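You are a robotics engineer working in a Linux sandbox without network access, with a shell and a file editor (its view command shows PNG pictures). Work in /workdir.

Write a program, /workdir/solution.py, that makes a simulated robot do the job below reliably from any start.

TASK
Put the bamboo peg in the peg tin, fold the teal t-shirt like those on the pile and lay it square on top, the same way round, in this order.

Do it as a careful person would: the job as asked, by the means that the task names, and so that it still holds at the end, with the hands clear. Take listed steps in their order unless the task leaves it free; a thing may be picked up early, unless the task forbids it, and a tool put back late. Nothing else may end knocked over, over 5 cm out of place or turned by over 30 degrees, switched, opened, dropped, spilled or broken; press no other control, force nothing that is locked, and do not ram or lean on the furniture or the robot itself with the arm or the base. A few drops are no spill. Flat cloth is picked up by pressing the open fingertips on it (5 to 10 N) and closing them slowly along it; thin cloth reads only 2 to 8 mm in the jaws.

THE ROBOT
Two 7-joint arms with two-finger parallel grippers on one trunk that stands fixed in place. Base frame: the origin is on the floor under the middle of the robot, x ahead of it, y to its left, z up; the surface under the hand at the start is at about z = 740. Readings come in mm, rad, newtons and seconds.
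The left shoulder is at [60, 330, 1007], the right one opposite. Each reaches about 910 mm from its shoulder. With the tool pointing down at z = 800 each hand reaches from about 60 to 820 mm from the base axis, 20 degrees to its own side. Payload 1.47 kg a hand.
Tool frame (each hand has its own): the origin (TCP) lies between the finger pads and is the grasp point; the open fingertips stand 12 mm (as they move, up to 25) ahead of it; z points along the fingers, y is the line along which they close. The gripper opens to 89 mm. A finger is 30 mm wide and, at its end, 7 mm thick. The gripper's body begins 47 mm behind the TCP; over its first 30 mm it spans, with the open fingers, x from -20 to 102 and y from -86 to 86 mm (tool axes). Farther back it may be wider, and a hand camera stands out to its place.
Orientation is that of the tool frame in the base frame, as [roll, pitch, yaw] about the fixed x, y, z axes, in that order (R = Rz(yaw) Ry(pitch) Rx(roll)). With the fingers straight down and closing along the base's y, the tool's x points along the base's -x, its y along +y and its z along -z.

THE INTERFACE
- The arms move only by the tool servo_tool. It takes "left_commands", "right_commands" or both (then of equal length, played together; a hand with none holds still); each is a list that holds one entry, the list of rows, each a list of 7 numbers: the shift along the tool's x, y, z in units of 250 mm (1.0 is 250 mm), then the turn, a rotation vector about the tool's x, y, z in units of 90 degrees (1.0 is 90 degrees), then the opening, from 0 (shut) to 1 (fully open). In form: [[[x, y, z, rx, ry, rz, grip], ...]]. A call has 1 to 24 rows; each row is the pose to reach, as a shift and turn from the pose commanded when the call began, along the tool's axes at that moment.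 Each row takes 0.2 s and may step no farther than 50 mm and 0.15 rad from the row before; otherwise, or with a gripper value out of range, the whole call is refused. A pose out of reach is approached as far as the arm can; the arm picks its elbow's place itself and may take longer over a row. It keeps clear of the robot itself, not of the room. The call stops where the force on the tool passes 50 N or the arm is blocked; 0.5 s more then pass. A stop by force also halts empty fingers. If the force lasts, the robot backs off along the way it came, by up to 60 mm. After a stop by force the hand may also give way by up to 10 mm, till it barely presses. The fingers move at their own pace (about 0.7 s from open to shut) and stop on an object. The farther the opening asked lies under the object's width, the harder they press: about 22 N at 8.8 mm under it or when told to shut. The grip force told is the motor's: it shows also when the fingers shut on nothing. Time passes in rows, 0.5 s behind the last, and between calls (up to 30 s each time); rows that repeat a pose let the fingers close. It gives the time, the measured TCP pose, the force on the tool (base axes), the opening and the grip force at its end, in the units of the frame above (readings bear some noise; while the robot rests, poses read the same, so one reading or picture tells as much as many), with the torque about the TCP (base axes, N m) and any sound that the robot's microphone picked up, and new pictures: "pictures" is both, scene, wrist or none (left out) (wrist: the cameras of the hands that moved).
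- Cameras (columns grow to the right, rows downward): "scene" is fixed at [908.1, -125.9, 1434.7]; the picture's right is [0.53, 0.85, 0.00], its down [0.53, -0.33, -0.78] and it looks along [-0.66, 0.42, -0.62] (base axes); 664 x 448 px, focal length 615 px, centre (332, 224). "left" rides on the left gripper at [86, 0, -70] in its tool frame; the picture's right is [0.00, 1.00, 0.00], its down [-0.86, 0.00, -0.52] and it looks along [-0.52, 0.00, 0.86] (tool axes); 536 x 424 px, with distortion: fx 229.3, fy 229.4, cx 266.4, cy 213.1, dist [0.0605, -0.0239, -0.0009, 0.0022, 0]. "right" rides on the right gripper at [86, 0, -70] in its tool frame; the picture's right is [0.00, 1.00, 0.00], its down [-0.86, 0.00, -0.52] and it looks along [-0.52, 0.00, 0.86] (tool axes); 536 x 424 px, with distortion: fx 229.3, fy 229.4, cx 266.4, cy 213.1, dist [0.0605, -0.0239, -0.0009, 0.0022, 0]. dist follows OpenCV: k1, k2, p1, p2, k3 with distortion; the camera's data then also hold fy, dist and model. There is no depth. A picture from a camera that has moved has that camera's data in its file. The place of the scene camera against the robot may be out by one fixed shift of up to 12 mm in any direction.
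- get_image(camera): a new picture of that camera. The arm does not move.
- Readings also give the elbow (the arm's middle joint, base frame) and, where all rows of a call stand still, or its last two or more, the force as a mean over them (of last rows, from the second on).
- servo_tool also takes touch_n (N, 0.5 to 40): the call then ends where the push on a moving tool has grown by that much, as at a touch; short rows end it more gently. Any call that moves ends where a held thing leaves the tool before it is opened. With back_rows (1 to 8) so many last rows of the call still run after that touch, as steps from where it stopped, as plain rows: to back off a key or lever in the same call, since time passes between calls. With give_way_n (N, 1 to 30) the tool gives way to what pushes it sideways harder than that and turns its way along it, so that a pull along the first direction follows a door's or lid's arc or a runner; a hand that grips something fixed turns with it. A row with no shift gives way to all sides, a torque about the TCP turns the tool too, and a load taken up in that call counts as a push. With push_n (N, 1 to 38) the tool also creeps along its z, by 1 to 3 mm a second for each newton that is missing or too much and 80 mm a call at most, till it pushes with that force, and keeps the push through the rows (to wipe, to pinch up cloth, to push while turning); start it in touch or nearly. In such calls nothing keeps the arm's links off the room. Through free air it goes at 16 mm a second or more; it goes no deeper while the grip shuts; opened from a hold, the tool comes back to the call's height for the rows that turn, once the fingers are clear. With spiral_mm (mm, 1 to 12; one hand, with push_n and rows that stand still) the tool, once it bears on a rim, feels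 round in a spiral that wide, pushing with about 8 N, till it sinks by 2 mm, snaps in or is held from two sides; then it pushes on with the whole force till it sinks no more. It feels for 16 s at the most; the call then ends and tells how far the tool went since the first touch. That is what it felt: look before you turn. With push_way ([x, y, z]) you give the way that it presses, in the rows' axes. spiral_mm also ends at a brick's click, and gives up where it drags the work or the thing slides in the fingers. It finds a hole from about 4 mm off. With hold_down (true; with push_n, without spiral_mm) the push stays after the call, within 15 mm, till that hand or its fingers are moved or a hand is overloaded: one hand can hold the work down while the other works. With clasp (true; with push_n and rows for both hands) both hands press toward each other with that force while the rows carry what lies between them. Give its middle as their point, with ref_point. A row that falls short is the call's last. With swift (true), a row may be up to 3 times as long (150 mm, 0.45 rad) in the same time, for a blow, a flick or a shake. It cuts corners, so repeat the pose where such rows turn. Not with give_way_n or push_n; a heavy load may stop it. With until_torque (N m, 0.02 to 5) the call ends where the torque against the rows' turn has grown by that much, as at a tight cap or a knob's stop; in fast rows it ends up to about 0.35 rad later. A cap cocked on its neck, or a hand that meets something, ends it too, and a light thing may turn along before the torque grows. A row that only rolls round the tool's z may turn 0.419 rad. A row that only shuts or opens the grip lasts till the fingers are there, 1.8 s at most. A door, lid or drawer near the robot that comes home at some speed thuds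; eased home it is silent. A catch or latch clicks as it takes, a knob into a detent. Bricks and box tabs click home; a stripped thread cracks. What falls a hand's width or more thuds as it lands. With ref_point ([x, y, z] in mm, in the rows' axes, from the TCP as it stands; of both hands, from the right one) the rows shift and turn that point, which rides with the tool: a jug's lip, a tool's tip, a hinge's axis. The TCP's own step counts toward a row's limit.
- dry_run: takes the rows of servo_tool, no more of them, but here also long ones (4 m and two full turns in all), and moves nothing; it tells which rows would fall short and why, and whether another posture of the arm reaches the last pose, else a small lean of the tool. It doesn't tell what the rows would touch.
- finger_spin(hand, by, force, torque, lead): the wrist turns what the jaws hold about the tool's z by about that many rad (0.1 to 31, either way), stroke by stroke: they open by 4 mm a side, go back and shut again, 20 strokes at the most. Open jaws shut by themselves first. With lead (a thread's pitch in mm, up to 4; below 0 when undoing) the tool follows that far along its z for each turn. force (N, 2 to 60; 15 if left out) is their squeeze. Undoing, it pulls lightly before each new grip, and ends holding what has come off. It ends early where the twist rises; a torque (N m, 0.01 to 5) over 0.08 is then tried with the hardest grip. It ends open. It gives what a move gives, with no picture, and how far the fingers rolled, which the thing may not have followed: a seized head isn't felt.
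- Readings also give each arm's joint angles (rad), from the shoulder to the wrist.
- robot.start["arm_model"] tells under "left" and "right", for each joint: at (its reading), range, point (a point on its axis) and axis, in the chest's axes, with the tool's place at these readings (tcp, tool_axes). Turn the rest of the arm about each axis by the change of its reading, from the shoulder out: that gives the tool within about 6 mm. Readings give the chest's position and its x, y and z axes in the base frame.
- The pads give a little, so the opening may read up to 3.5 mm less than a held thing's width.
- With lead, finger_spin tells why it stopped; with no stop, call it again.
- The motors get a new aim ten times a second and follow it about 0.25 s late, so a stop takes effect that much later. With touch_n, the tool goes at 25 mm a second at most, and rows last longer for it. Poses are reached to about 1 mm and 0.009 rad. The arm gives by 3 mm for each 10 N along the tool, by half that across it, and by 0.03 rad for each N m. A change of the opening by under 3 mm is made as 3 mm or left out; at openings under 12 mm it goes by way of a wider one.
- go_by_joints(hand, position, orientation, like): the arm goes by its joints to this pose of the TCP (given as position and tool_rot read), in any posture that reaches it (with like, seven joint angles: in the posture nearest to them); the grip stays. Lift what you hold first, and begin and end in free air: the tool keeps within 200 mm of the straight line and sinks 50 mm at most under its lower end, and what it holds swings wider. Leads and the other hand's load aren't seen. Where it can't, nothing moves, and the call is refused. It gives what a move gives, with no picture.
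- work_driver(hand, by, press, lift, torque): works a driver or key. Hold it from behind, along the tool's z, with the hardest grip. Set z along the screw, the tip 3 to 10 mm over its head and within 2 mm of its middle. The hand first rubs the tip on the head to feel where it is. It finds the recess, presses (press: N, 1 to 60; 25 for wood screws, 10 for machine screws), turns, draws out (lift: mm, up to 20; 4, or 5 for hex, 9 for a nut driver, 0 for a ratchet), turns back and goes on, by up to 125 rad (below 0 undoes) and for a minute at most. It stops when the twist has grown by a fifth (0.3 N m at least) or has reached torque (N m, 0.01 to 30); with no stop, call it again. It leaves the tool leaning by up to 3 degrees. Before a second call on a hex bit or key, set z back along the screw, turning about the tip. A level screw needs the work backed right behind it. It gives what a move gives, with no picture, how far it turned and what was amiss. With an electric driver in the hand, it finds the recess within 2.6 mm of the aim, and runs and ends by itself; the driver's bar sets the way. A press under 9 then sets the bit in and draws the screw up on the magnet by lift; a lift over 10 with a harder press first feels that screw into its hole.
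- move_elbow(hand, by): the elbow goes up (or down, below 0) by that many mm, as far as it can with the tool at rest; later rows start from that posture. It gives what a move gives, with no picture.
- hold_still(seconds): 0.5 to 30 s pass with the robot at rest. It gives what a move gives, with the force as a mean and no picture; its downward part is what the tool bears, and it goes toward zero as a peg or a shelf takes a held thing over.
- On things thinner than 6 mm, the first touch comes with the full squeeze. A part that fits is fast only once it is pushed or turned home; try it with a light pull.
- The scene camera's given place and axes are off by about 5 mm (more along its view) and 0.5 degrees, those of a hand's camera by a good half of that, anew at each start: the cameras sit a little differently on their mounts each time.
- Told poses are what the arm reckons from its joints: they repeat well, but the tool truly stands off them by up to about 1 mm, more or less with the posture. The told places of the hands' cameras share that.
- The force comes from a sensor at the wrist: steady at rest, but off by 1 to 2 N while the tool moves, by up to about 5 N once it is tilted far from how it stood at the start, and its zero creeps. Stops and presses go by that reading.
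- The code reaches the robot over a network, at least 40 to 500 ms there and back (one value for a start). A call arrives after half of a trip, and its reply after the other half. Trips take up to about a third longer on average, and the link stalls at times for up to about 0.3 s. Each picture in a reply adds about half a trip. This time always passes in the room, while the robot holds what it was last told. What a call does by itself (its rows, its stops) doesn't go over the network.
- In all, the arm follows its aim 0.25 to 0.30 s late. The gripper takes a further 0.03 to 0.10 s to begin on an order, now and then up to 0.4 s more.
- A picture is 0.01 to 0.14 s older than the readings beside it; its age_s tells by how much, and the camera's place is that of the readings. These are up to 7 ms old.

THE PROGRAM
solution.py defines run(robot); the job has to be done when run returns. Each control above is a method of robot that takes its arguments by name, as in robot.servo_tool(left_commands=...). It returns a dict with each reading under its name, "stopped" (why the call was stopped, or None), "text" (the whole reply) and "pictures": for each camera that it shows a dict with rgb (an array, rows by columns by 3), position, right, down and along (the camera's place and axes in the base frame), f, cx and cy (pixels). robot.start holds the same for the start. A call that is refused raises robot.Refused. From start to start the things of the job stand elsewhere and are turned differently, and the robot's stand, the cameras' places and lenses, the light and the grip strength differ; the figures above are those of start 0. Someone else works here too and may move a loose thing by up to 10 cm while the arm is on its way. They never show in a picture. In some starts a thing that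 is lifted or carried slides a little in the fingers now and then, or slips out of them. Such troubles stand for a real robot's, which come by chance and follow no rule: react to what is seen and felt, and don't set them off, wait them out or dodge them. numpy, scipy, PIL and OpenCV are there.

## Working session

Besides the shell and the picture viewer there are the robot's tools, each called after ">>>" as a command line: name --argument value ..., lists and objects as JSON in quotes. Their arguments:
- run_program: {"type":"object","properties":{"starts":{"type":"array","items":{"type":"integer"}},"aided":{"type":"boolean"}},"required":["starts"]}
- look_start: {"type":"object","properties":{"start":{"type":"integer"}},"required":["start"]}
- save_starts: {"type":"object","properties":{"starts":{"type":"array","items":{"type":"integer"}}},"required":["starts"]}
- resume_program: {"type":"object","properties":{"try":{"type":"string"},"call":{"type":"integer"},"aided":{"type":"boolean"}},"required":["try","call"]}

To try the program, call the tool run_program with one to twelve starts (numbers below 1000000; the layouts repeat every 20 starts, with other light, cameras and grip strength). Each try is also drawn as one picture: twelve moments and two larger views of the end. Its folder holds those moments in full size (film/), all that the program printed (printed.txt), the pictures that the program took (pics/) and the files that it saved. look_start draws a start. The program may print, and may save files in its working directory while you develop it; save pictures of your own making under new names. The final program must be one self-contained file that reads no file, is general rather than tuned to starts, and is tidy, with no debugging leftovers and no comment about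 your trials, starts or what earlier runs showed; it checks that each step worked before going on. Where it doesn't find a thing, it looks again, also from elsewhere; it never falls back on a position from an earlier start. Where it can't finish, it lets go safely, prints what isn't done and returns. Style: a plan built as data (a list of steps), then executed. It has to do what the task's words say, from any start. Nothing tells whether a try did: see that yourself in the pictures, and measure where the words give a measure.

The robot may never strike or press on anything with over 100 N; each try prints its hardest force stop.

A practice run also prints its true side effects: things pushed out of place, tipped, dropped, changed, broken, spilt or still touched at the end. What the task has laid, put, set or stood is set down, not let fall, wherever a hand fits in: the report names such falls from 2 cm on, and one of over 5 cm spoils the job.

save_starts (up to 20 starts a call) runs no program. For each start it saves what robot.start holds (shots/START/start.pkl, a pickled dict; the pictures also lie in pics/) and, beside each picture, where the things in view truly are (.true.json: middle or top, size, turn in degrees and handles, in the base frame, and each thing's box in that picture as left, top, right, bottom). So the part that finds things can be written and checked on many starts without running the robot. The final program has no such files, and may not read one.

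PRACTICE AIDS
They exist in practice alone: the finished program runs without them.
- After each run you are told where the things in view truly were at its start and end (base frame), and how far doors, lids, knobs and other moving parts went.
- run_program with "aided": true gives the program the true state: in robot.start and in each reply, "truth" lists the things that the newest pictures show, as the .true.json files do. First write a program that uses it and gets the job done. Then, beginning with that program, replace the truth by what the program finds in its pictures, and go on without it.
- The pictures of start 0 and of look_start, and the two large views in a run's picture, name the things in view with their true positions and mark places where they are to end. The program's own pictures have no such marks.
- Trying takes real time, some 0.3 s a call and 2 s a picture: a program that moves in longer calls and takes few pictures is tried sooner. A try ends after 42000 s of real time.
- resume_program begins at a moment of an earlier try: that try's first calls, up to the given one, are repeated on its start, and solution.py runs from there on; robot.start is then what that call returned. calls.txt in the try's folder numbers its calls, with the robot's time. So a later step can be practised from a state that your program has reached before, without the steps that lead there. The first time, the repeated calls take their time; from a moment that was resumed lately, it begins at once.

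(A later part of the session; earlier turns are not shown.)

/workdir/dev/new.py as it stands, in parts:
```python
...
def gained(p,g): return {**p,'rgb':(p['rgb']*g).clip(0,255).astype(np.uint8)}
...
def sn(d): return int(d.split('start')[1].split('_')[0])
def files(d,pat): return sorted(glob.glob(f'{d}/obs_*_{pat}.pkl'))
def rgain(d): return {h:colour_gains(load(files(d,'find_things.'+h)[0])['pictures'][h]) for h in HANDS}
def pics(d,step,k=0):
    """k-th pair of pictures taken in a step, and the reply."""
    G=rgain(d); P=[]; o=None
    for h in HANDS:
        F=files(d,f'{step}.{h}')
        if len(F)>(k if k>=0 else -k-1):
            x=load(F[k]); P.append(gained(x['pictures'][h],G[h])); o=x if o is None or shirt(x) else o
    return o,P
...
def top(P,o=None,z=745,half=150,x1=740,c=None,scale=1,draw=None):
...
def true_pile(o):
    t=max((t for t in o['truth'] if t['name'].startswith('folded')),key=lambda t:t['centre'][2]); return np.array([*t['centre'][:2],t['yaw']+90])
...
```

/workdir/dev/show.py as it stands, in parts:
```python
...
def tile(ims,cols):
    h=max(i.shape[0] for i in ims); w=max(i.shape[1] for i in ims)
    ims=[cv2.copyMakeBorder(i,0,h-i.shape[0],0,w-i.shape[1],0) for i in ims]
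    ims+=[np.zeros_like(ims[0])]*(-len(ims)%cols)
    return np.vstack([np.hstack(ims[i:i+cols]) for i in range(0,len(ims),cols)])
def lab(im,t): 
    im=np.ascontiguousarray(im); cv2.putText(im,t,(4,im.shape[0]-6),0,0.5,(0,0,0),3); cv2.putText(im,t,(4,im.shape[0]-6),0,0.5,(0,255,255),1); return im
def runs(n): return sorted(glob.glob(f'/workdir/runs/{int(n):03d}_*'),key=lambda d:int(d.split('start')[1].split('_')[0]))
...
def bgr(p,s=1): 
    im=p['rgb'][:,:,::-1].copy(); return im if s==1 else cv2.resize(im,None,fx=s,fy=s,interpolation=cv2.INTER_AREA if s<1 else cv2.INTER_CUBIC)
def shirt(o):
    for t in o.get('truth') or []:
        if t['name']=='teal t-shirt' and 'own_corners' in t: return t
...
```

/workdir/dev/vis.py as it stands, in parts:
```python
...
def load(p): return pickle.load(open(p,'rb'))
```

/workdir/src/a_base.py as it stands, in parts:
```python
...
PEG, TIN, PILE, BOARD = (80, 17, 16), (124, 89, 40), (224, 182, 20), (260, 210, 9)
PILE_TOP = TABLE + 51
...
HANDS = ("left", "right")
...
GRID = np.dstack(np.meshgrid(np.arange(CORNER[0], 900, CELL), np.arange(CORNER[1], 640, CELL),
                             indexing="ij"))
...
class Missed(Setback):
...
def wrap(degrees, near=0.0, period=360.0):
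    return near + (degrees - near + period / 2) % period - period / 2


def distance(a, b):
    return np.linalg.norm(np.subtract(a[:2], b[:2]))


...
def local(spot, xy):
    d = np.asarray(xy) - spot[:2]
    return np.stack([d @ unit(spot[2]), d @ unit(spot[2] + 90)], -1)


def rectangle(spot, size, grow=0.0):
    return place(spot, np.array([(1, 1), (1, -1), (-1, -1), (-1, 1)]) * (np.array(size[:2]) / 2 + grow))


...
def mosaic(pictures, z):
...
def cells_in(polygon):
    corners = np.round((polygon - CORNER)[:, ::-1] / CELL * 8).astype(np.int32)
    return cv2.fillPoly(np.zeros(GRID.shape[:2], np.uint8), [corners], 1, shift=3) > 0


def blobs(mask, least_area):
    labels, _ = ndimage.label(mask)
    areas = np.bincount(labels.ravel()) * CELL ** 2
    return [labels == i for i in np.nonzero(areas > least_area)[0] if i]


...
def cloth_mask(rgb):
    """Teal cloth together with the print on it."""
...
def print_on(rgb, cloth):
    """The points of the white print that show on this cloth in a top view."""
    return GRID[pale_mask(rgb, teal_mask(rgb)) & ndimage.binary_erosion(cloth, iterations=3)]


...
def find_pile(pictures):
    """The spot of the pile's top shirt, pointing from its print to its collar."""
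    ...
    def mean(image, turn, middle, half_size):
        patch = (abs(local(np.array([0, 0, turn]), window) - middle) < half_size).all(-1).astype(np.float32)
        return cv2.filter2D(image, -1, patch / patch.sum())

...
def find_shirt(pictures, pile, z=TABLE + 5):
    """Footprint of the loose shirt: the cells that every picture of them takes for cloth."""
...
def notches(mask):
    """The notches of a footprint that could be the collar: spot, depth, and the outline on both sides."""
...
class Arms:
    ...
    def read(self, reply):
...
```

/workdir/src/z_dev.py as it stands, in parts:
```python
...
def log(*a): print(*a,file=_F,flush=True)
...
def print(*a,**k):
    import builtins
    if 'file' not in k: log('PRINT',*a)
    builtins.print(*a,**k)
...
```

```bash
cd /workdir; python3 - <<'EOF'
exec(open('/workdir/dev/new.py').read())
a=cv2.imread('v/a.jpg'); ims=[]
for n,pats in ((602,['024*','026*','027*','028*']),(615,['040*','041*','044*','046*'])):
    d=f'runs/017_start{n}'
    for p in pats:
        o=load(glob.glob(f'{d}/obs_{p}')[0]); c=list(o['pictures'])[0]
        ims.append(lab(cv2.resize(bgr(o['pictures'][c]),(443,350)),f'{n} {p}'))
for n,pats in ((602,['030*','031*']),(615,['047*'])):
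    d=f'runs/017_start{n}'
    for p in pats:
        o=load(glob.glob(f'{d}/obs_{p}')[0]); ims.append(lab(cv2.resize(bgr(o['pictures']['scene']),(443,299)),f'{n} {p}'))
o,P=pics('runs/017_start602','find_shoulders',1); ims.append(top(P,o,half=200))
b=tile(ims,4); cv2.imwrite('v/b.jpg',cv2.resize(np.vstack([a,b[:,:a.shape[1]]]),None,fx=0.85,fy=0.85,interpolation=cv2.INTER_AREA))
EOF
grep -E "obs 0?(2[3-9]|3[0-3]) " runs/017_start602/log.txt | cut -c1-200; grep -A0 "find_hanging" runs/017_start602/log.txt runs/017_start615/log.txt;  grep -E "obs (3[7-9]|4[0-9]) " runs/017_start615/log.txt | cut -c1-200
```

```text
      obs 23 find_outline.right [[661, 178, 742], [654, -138, 744], [363, -182, 746], [367, 191, 741], [249, 13, 742]] 0.88 769.0
      obs 24 lift_by_loose_end.left [[661, 178, 742], [654, -138, 744], [363, -182, 746], [367, 191, 741], [249, 13, 742]] 0.88 769.0
      obs 25 lift_by_loose_end.right [[661, 178, 742], [654, -138, 744], [363, -182, 746], [367, 191, 741], [249, 13, 742]] 0.88 769.0
      obs 26 lift_by_loose_end.right [[661, 178, 742], [654, -138, 744], [363, -182, 746], [367, 191, 741], [249, 13, 742]] 0.88 769.0
      obs 27 catch_hanging_corner.left [[383, 12, 977], [454, -43, 1144], [429, -17, 1475], [474, -20, 1023], [462, 47, 1264]] 0.1 1492.0
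      obs 28 catch_hanging_corner.left [[382, 11, 976], [453, -44, 1144], [429, -18, 1474], [475, -21, 1023], [463, 47, 1264]] 0.1 1492.0
      obs 29 catch_hanging_corner.left [[382, 11, 976], [453, -44, 1144], [429, -17, 1474], [474, -21, 1023], [462, 47, 1264]] 0.1 1492.0
      obs 30 spread_along_diagonal.carry [[464, 388, 826], [607, 146, 755], [506, -97, 828], [673, 229, 741], [631, -22, 742]] 0.46 841.0
      obs 31 spread_along_diagonal.carry [[349, 377, 773], [525, 136, 756], [391, -106, 772], [611, 215, 743], [545, -33, 742]] 0.56 786.0
      obs 32 find_shoulders.left [[294, 292, 765], [527, 103, 752], [386, -135, 774], [595, 205, 744], [563, -52, 742]] 0.61 790.0
      obs 33 find_shoulders.right [[294, 292, 765], [527, 103, 752], [386, -135, 774], [595, 205, 744], [563, -52, 742]] 0.61 790.0
runs/017_start602/log.txt:      find_hanging_corner [358.1  -0.3 986.1]
--
runs/017_start602/log.txt:      find_hanging_corner [383.3  10.9 978.2]
--
runs/017_start615/log.txt:      find_hanging_corner [393.9  -8.2 989.3]
--
runs/017_start615/log.txt:      find_hanging_corner None
--
runs/017_start615/log.txt:      find_hanging_corner [ 448.     6.6 1137. ]
      obs 37 find_packet.right [[234, 41, 747], [234, -11, 747], [337, -46, 759], [360, 76, 752], [253, 13, 742]] 0.26 794.0
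      obs 38 lift_by_loose_end.left [[234, 41, 747], [234, -11, 747], [337, -46, 759], [360, 76, 752], [253, 13, 742]] 0.26 794.0
      obs 39 lift_by_loose_end.right [[234, 41, 747], [234, -11, 747], [337, -46, 759], [360, 76, 752], [253, 13, 742]] 0.26 794.0
      obs 40 lift_by_loose_end.right [[234, 41, 747], [234, -11, 747], [337, -46, 759], [360, 76, 752], [253, 13, 742]] 0.26 794.0
      obs 41 catch_hanging_corner.left [[400, 3, 1279], [456, -53, 1174], [449, -9, 1150], [381, 31, 1323], [422, 34, 1264]] 0.12 1489.0
      obs 42 catch_hanging_corner.left [[400, 4, 1279], [455, -53, 1174], [447, -8, 1150], [380, 31, 1322], [421, 33, 1264]] 0.12 1489.0
      obs 43 catch_hanging_corner.left [[400, 4, 1279], [455, -53, 1174], [448, -9, 1150], [380, 31, 1322], [422, 33, 1264]] 0.12 1489.0
      obs 44 catch_hanging_corner.left [[400, 4, 1279], [455, -53, 1174], [447, -9, 1149], [380, 31, 1322], [421, 33, 1263]] 0.12 1489.0
      obs 45 catch_hanging_corner.left [[400, 3, 1279], [455, -55, 1174], [448, -11, 1150], [381, 31, 1322], [421, 32, 1263]] 0.12 1489.0
      obs 46 catch_hanging_corner.left [[400, 4, 1279], [457, -53, 1174], [448, -8, 1149], [381, 31, 1322], [422, 32, 1263]] 0.12 1489.0
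      obs 47 spread_along_diagonal.carry [[515, -135, 742], [598, -21, 748], [370, 202, 754], [508, -121, 742], [528, 33, 742]] 0.39 790.0
```

View /workdir/v/b.jpg

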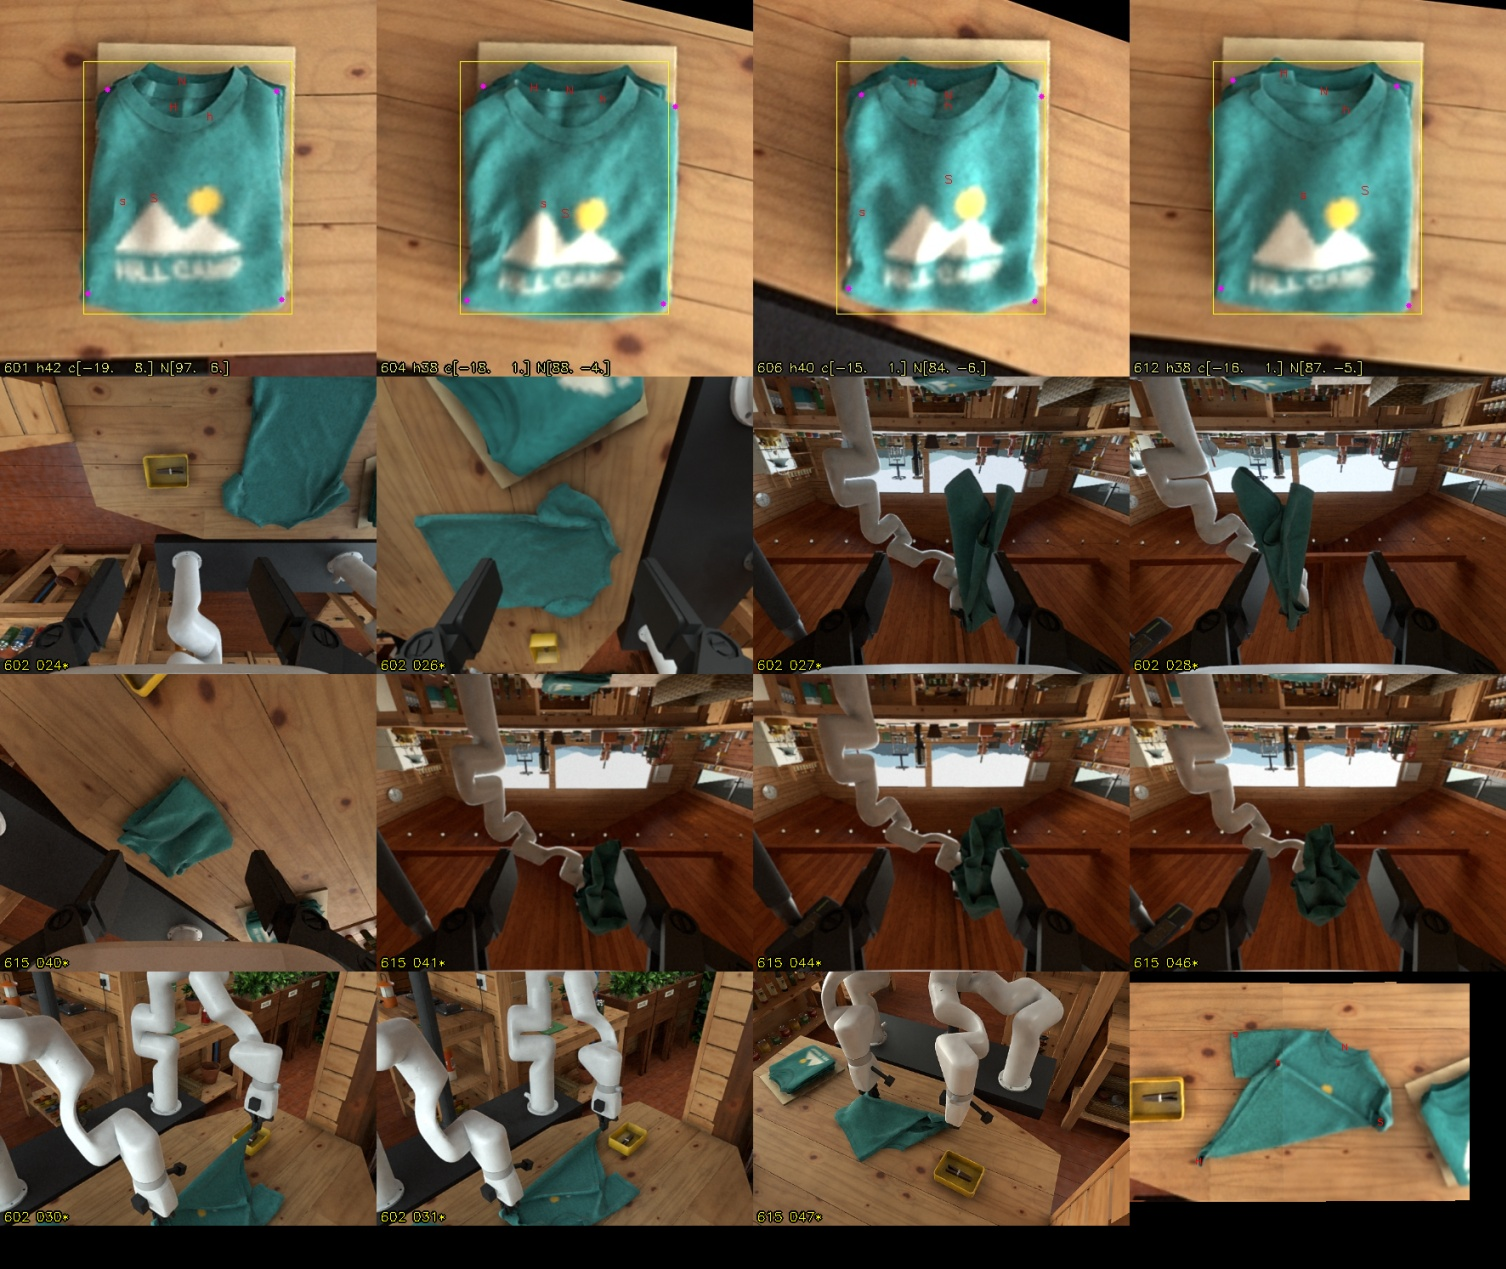

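```bash
cd /workdir; python3 - <<'EOF'
exec(open('/workdir/dev/new.py').read())
import re
for n in (14,15,16,17):
  for d in runs(n):
    L=open(d+'/log.txt').read()
    spots=[np.array(m.split(),float) for m in re.findall(r'spot \[([^\]]*)\] tin[^\n]*\n\d+ \[spread',L)]
    for k in range(len(files(d,'find_shoulders.right'))):
        o,P=pics(d,'find_shoulders',k); G=rgain(d)
        pile=find_pile([gained(load(files(d,'find_things.'+h)[0])['pictures'][h],G[h]) for h in HANDS])
        m=find_shirt(P,pile); white=print_on(mosaic(P,745)[0],m); sp=spots[min(k,len(spots)-1)]; N=local(sp,shirt(o)['neck'][:2])
        out=[]
        for x in notches(m):
            st=local(sp,x.spot[:2]); out.append(f"{'*' if distance(st,N)<30 else ''}({st[0]:.0f},{st[1]:.0f},{wrap(x.spot[2]-sp[2],180):.0f} d{x.depth:.0f})")
        print(sn(d),k,len(white),*out)
EOF
```

```text
Traceback (most recent call last):
  File "<stdin>", line 5, in <module>
FileNotFoundError: [Errno 2] No such file or directory: '/workdir/runs/014_start0/log.txt'
```

```bash
cd /workdir; for d in runs/017_*; do echo "== $d"; grep -E "edges" $d/log.txt | tr -s ' ' | sed -n '3p;5p' | cut -c1-140; done
```

```text
== runs/017_start601
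 edges s -3.0 424.0 right [-92 -95 -96 -95 -96 -96 -95 -94] left [85 84 84 83 82 79 74 65]
== runs/017_start602
== runs/017_start604
 edges s -1.0 435.0 right [-92 -93 -93 -93 -93 -94 -96 -94] left [95 89 89 84 84 84 82 80]
== runs/017_start606
 edges s -0.0 436.0 right [-88 -87 -86 -86 -85 -84 -85 -85] left [93 96 92 91 90 87 86 80]
== runs/017_start607
== runs/017_start608
 edges s -0.0 438.0 right [-90 -89 -86 -84 -83 -84 -82 -81] left [89 92 91 90 92 93 94 92]
== runs/017_start611
 edges s -1.0 435.0 right [-92 -94 -96 -96 -94 -92 -92 -90] left [88 88 88 89 89 87 83 83]
== runs/017_start612
 edges s 1.0 438.0 right [-80 -82 -83 -83 -85 -85 -84 -83] left [98 98 94 91 89 87 87 82]
== runs/017_start613
 edges s -2.0 440.0 right [-95 -94 -95 -93 -92 -91 -86 -82] left [88 89 88 89 87 84 85 84]
== runs/017_start614
 edges s 1.0 432.0 right [-76 -80 -80 -82 -84 -84 -84 -83] left [89 89 89 88 86 86 84 82]
== runs/017_start615
 edges s 0.0 432.0 right [-93 -89 -89 -89 -89 -87 -89 -87] left [90 92 88 88 88 84 84 82]
== runs/017_start619
 edges s -2.0 432.0 right [-88 -90 -93 -91 -91 -91 -91 -88] left [95 98 93 91 90 89 87 85]
```

```bash
cd /workdir; python3 - <<'EOF'
exec(open('/workdir/dev/new.py').read())
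import re
for n in (15,16,17):
  for d in runs(n):
    if not os.path.exists(d+'/log.txt'): continue
    L=open(d+'/log.txt').read()
    spots=[np.array(m.split(),float) for m in re.findall(r'spot \[([^\]]*)\] tin[^\n]*\n\d+ \[spread',L)]
    for k in range(len(files(d,'find_shoulders.right'))):
        o,P=pics(d,'find_shoulders',k); G=rgain(d)
        pile=find_pile([gained(load(files(d,'find_things.'+h)[0])['pictures'][h],G[h]) for h in HANDS])
        m=find_shirt(P,pile); white=print_on(mosaic(P,745)[0],m); sp=spots[min(k,len(spots)-1)]; N=local(sp,shirt(o)['neck'][:2])
        out=[]
        for x in notches(m):
            st=local(sp,x.spot[:2]); out.append(f"{'*' if distance(st,N)<30 else ''}({st[0]:.0f},{st[1]:.0f},{wrap(x.spot[2]-sp[2],180):.0f} d{x.depth:.0f})")
        print(sn(d),k,len(white),*out)
EOF
grep -A1 "edges" runs/017_start60[14]/log.txt | cut -c1-200 | head -8
```

```text
400 0 693 *(205,-191,151 d11)
403 0 711 *(208,-162,154 d11)
404 0 951 *(200,-180,144 d12)
405 0 782 (26,-268,110 d6) *(196,-172,141 d11) (245,-78,163 d5)
409 0 762 *(186,-149,149 d12)
410 0 0 (-49,-169,14 d20) (-56,34,349 d9) *(-66,-68,3 d20)
411 0 645 *(203,-175,148 d12)
413 0 780 *(204,-175,147 d9) (242,-76,173 d5)
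416 0 846 *(192,-147,146 d11)
417 0 793 *(194,-182,146 d10) (232,-88,171 d5)
418 0 675 *(201,-159,150 d12)
419 0 692 (109,-224,114 d5) *(194,-159,142 d11) (-49,-235,8 d15)
500 0 759 *(204,-169,147 d8) (-28,-264,12 d6)
504 0 733 *(207,-190,147 d12)
505 0 610 (40,-305,111 d6) *(204,-186,152 d9)
509 0 780 *(196,-172,143 d8)
510 0 773 *(210,-179,146 d11) (250,-81,170 d5)
511 0 563 *(208,-187,147 d11) (244,-92,172 d5)
516 0 730 *(204,-192,151 d12) (234,-88,176 d6)
517 0 688 *(198,-194,148 d10)
518 0 798 *(201,-190,144 d9)
519 0 697 *(207,-183,141 d11) (-45,-257,8 d8)
601 0 792 *(196,-172,149 d13) (228,-74,174 d6)
602 0 794 *(204,-174,145 d12) (244,-84,169 d7)
602 1 23 *(187,-199,148 d12)
604 0 706 *(198,-179,143 d11) (-49,-259,10 d7)
606 0 726 *(198,-162,146 d11)
608 0 741 (122,-242,115 d6) *(202,-181,141 d11) (250,-84,165 d8)
611 0 619 *(200,-181,142 d9) (248,-82,165 d6)
612 0 632 (-3,-272,94 d6) *(205,-174,141 d10) (251,-77,168 d6)
613 0 796 (-39,-223,11 d6) *(198,-156,141 d11)
614 0 722 *(206,-202,147 d11) (242,-103,172 d5)
615 0 666 *(207,-196,151 d11)
619 0 649 (30,-284,116 d9) *(200,-158,148 d10)
runs/017_start601/log.txt:      edges s 7.0 429.0 right [-139 -137 -137] left [156 162 166]
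runs/017_start601/log.txt-      note outline 300.8 [415.8 154.  405.  148.2]
--
runs/017_start601/log.txt:      edges s -6.0 421.0 right [-167 -182 -177 -164 -142 -145 -150 -153] left [98 97 98 97 96 94 93 88]
runs/017_start601/log.txt-74 [fold_second_side.pinch] t=156 wall=3251 l:[523, 171, 1215] F[-0.2, -0.6, 0.3] w88.8 j[0.4 1.  0.4] r:[342, 194, 832] F[-0.3, -0.3, -0.1] w39.6 j[0.  1.9 1.5] 
--
runs/017_start601/log.txt:      edges s -3.0 424.0 right [-92 -95 -96 -95 -96 -96 -95 -94] left [85 84 84 83 82 79 74 65]
runs/017_start601/log.txt-      note strip [7.1 7.2]
```

```bash
cd /workdir; for d in runs/017_*; do echo "${d: -3} $(grep -B1 'note packet' $d/log.txt | grep -v note | tr -s ' ' | cut -c1-140)"; grep -A1 -m1 'find_packet.look' $d/log.txt >/dev/null; done; grep -h "edges" runs/017_start6{01,04,08,11,14,19}/log.txt | tr -s ' ' | awk '$4<260' | cut -c1-140
python3 - <<'EOF'
exec(open('/workdir/dev/new.py').read())
for n in (15,16,17):
  for d in runs(n):
    F=files(d,'check_pile.right')
    if not F: continue
    G=rgain(d); o=load(F[0]); p=gained(o['pictures']['right'],G['right'])
    pp=gained(load(files(d,'find_packet.right')[-1])['pictures']['right'],G['right']); pile=find_pile([pp])
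    if pile is None: print(sn(d),'no pile'); continue
    def meas(p,z,zp):
        rgb=mosaic([p],z)[0]; m=max(blobs(cloth_mask(rgb)&cells_in(rectangle(pile,PILE,90)),4000),key=np.sum); st=local(pile,GRID[m])
        rgb=mosaic([p],zp)[0]; w=local(pile,print_on(rgb,cloth_mask(rgb)&cells_in(rectangle(pile,PILE,30))))
        return st.min(0).round(),st.max(0).round(),len(w),w.mean(0).round() if len(w) else None
    print(sn(d),'err',(local(true_pile(o),pile[:2])).round(),round(wrap(pile[2]-true_pile(o)[2]),1),'pile print',*meas(pp,PILE_TOP-10,PILE_TOP-3)[2:],'| end',*meas(p,PILE_TOP+12,PILE_TOP+30))
EOF
```

```text
601  edges s 0.0 202.0 right [-82 -84 -86 -86 -88 -88 -88 -92] left [93 91 91 91 89 89 89 87]
602 
604  edges s -10.0 209.0 right [-93 -95 -95 -96 -96 -96 -95 -97] left [102 100 102 99 97 97 96 96]
606  edges s -12.0 206.0 right [-88 -90 -88 -88 -88 -89 -91 -91] left [85 95 93 93 91 90 90 88]
607 
608  edges s -24.0 211.0 right [-92 -91 -92 -91 -91 -91 -91 -90] left [81 87 88 89 88 87 86 85]
611  edges s -1.0 217.0 right [-87 -88 -89 -91 -92 -91 -92 -95] left [94 95 94 93 94 93 93 92]
612  edges s -13.0 210.0 right [-93 -96 -97 -98 -99 -97 -97 -97] left [82 86 88 88 89 90 85 84]
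613  edges s -15.0 211.0 right [-91 -91 -91 -92 -92 -93 -91 -96] left [88 92 90 91 89 88 88 90]
614  edges s -1.0 203.0 right [-85 -85 -87 -87 -88 -88 -88 -90] left [82 86 86 86 85 85 83 83]
615  edges s 7.0 216.0 right [-96 -96 -95 -95 -93 -95 -95 -92] left [89 92 94 90 90 88 86 87]
619  edges s -16.0 206.0 right [-90 -91 -91 -92 -92 -93 -93 -94] left [93 98 99 98 95 94 93 91]
 edges s 0.0 202.0 right [-82 -84 -86 -86 -88 -88 -88 -92] left [93 91 91 91 89 89 89 87]
 edges s -10.0 209.0 right [-93 -95 -95 -96 -96 -96 -95 -97] left [102 100 102 99 97 97 96 96]
 edges s -24.0 211.0 right [-92 -91 -92 -91 -91 -91 -91 -90] left [81 87 88 89 88 87 86 85]
 edges s -1.0 217.0 right [-87 -88 -89 -91 -92 -91 -92 -95] left [94 95 94 93 94 93 93 92]
 edges s -1.0 203.0 right [-85 -85 -87 -87 -88 -88 -88 -90] left [82 86 86 86 85 85 83 83]
 edges s -16.0 206.0 right [-90 -91 -91 -92 -92 -93 -93 -94] left [93 98 99 98 95 94 93 91]
400 err [-1. -1.] 0.4 pile print 690 [-53.   6.] | end [-134. -122.] [118. 127.] 609 [-21.  -0.]
403 err [4. 3.] 0.4 pile print 652 [-50.   8.] | end [-127.  -90.] [115.  96.] 638 [-31.  13.]
404 err [7. 0.] -2.4 pile print 823 [-57.   1.] | end [-130. -111.] [120. 106.] 662 [-21.  -3.]
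405 err [ 4. -4.] -2.6 pile print 738 [-55.   5.] | end [-126.  -90.] [115.  89.] 692 [-40.  -4.]
409 err [5. 2.] -2.0 pile print 693 [-51.   2.] | end [-131. -118.] [111. 123.] 439 [-42.  11.]
411 err [ 3. -2.] -3.4 pile print 712 [-53.   2.] | end [-152. -117.] [121. 123.] 543 [-20.  -2.]
416 err [5. 2.] -0.7 pile print 731 [-55.   3.] | end [-132. -110.] [114.  98.] 625 [-27.   9.]
417 err [-4.  3.] -1.2 pile print 721 [-53.   3.] | end [-143. -112.] [113. 109.] 679 [-37.  13.]
418 err [ 1. -2.] -2.3 pile print 683 [-51.   4.] | end [-146.  -95.] [111.  88.] 694 [-41.   6.]
419 err [-1. -0.] -0.3 pile print 725 [-54.   4.] | end [-139. -106.] [115. 105.] 595 [-29.  -5.]
500 err [-1.  3.] -0.3 pile print 618 [-49.   7.] | end [-149.  -98.] [129.  89.] 636 [-19.  26.]
505 err [ 6. -4.] -2.9 pile print 701 [-54.   4.] | end [-133.  -90.] [131.  89.] 781 [-19.  13.]
509 err [6. 1.] -2.5 pile print 704 [-55.   3.] | end [-139. -103.] [140. 104.] 651 [ 2. 42.]
510 err [2. 4.] -2.6 pile print 693 [-53.  -0.] | end [-132.  -90.] [120.  92.] 659 [-33.  15.]
518 err [-1.  3.] -2.5 pile print 786 [-54.   3.] | end [-132. -110.] [137. 107.] 759 [-4. 16.]
519 err [1. 5.] -2.4 pile print 787 [-53.   3.] | end [-129.  -85.] [112.  90.] 646 [-47. -16.]
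601 err [ 1. -1.] -2.3 pile print 702 [-54.   0.] | end [-125.  -92.] [111.  94.] 626 [-40.   9.]
604 err [ 1. -3.] -1.7 pile print 697 [-53.   3.] | end [-123.  -98.] [112.  98.] 562 [-48.   7.]
606 err [6. 1.] -1.9 pile print 693 [-54.   2.] | end [-122.  -91.] [111.  92.] 633 [-50.  -5.]
608 err [ 2. -1.] 1.0 pile print 676 [-52.   8.] | end [-121.  -89.] [115.  88.] 650 [-54.   2.]
611 err [ 1. -1.] -3.4 pile print 681 [-51.   2.] | end [-124.  -95.] [112.  91.] 637 [-52.   3.]
612 err [4. 2.] -1.9 pile print 695 [-54.   3.] | end [-122.  -90.] [112.  98.] 580 [-53.   6.]
613 err [ 2. -2.] -2.2 pile print 749 [-56.   3.] | end [-124.  -96.] [111.  90.] 704 [-56.  -1.]
614 err [-2.  0.] -1.6 pile print 752 [-53.   2.] | end [-125.  -90.] [112.  92.] 677 [-54.   2.]
619 err [4. 4.] -0.5 pile print 731 [-55.   5.] | end [-133.  -95.] [113.  91.] 652 [-60.   1.]
```

```bash
cd /workdir; python3 - <<'EOF'
exec(open('/workdir/dev/new.py').read())
ims=[]
order=[601,604,611,612,613,614,606,608,615,619]
for st,half,x1 in (('find_hem',62,700),('find_packet',62,490)):
    for n in order:
        d=f'runs/017_start{n}'; o,P=pics(d,st,0)
        ims.append(lab(top(P,o,z=755,half=half,x1=x1,scale=1.5),f'{n}'))
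a=tile(ims[:10],10); b=tile(ims[10:],10); im=np.vstack([a,b]); im=np.clip(im*1.35,0,255).astype('u1'); cv2.imwrite('v/a.jpg',im); print(im.shape)
EOF
```

```text
(667, 1860, 3)
```

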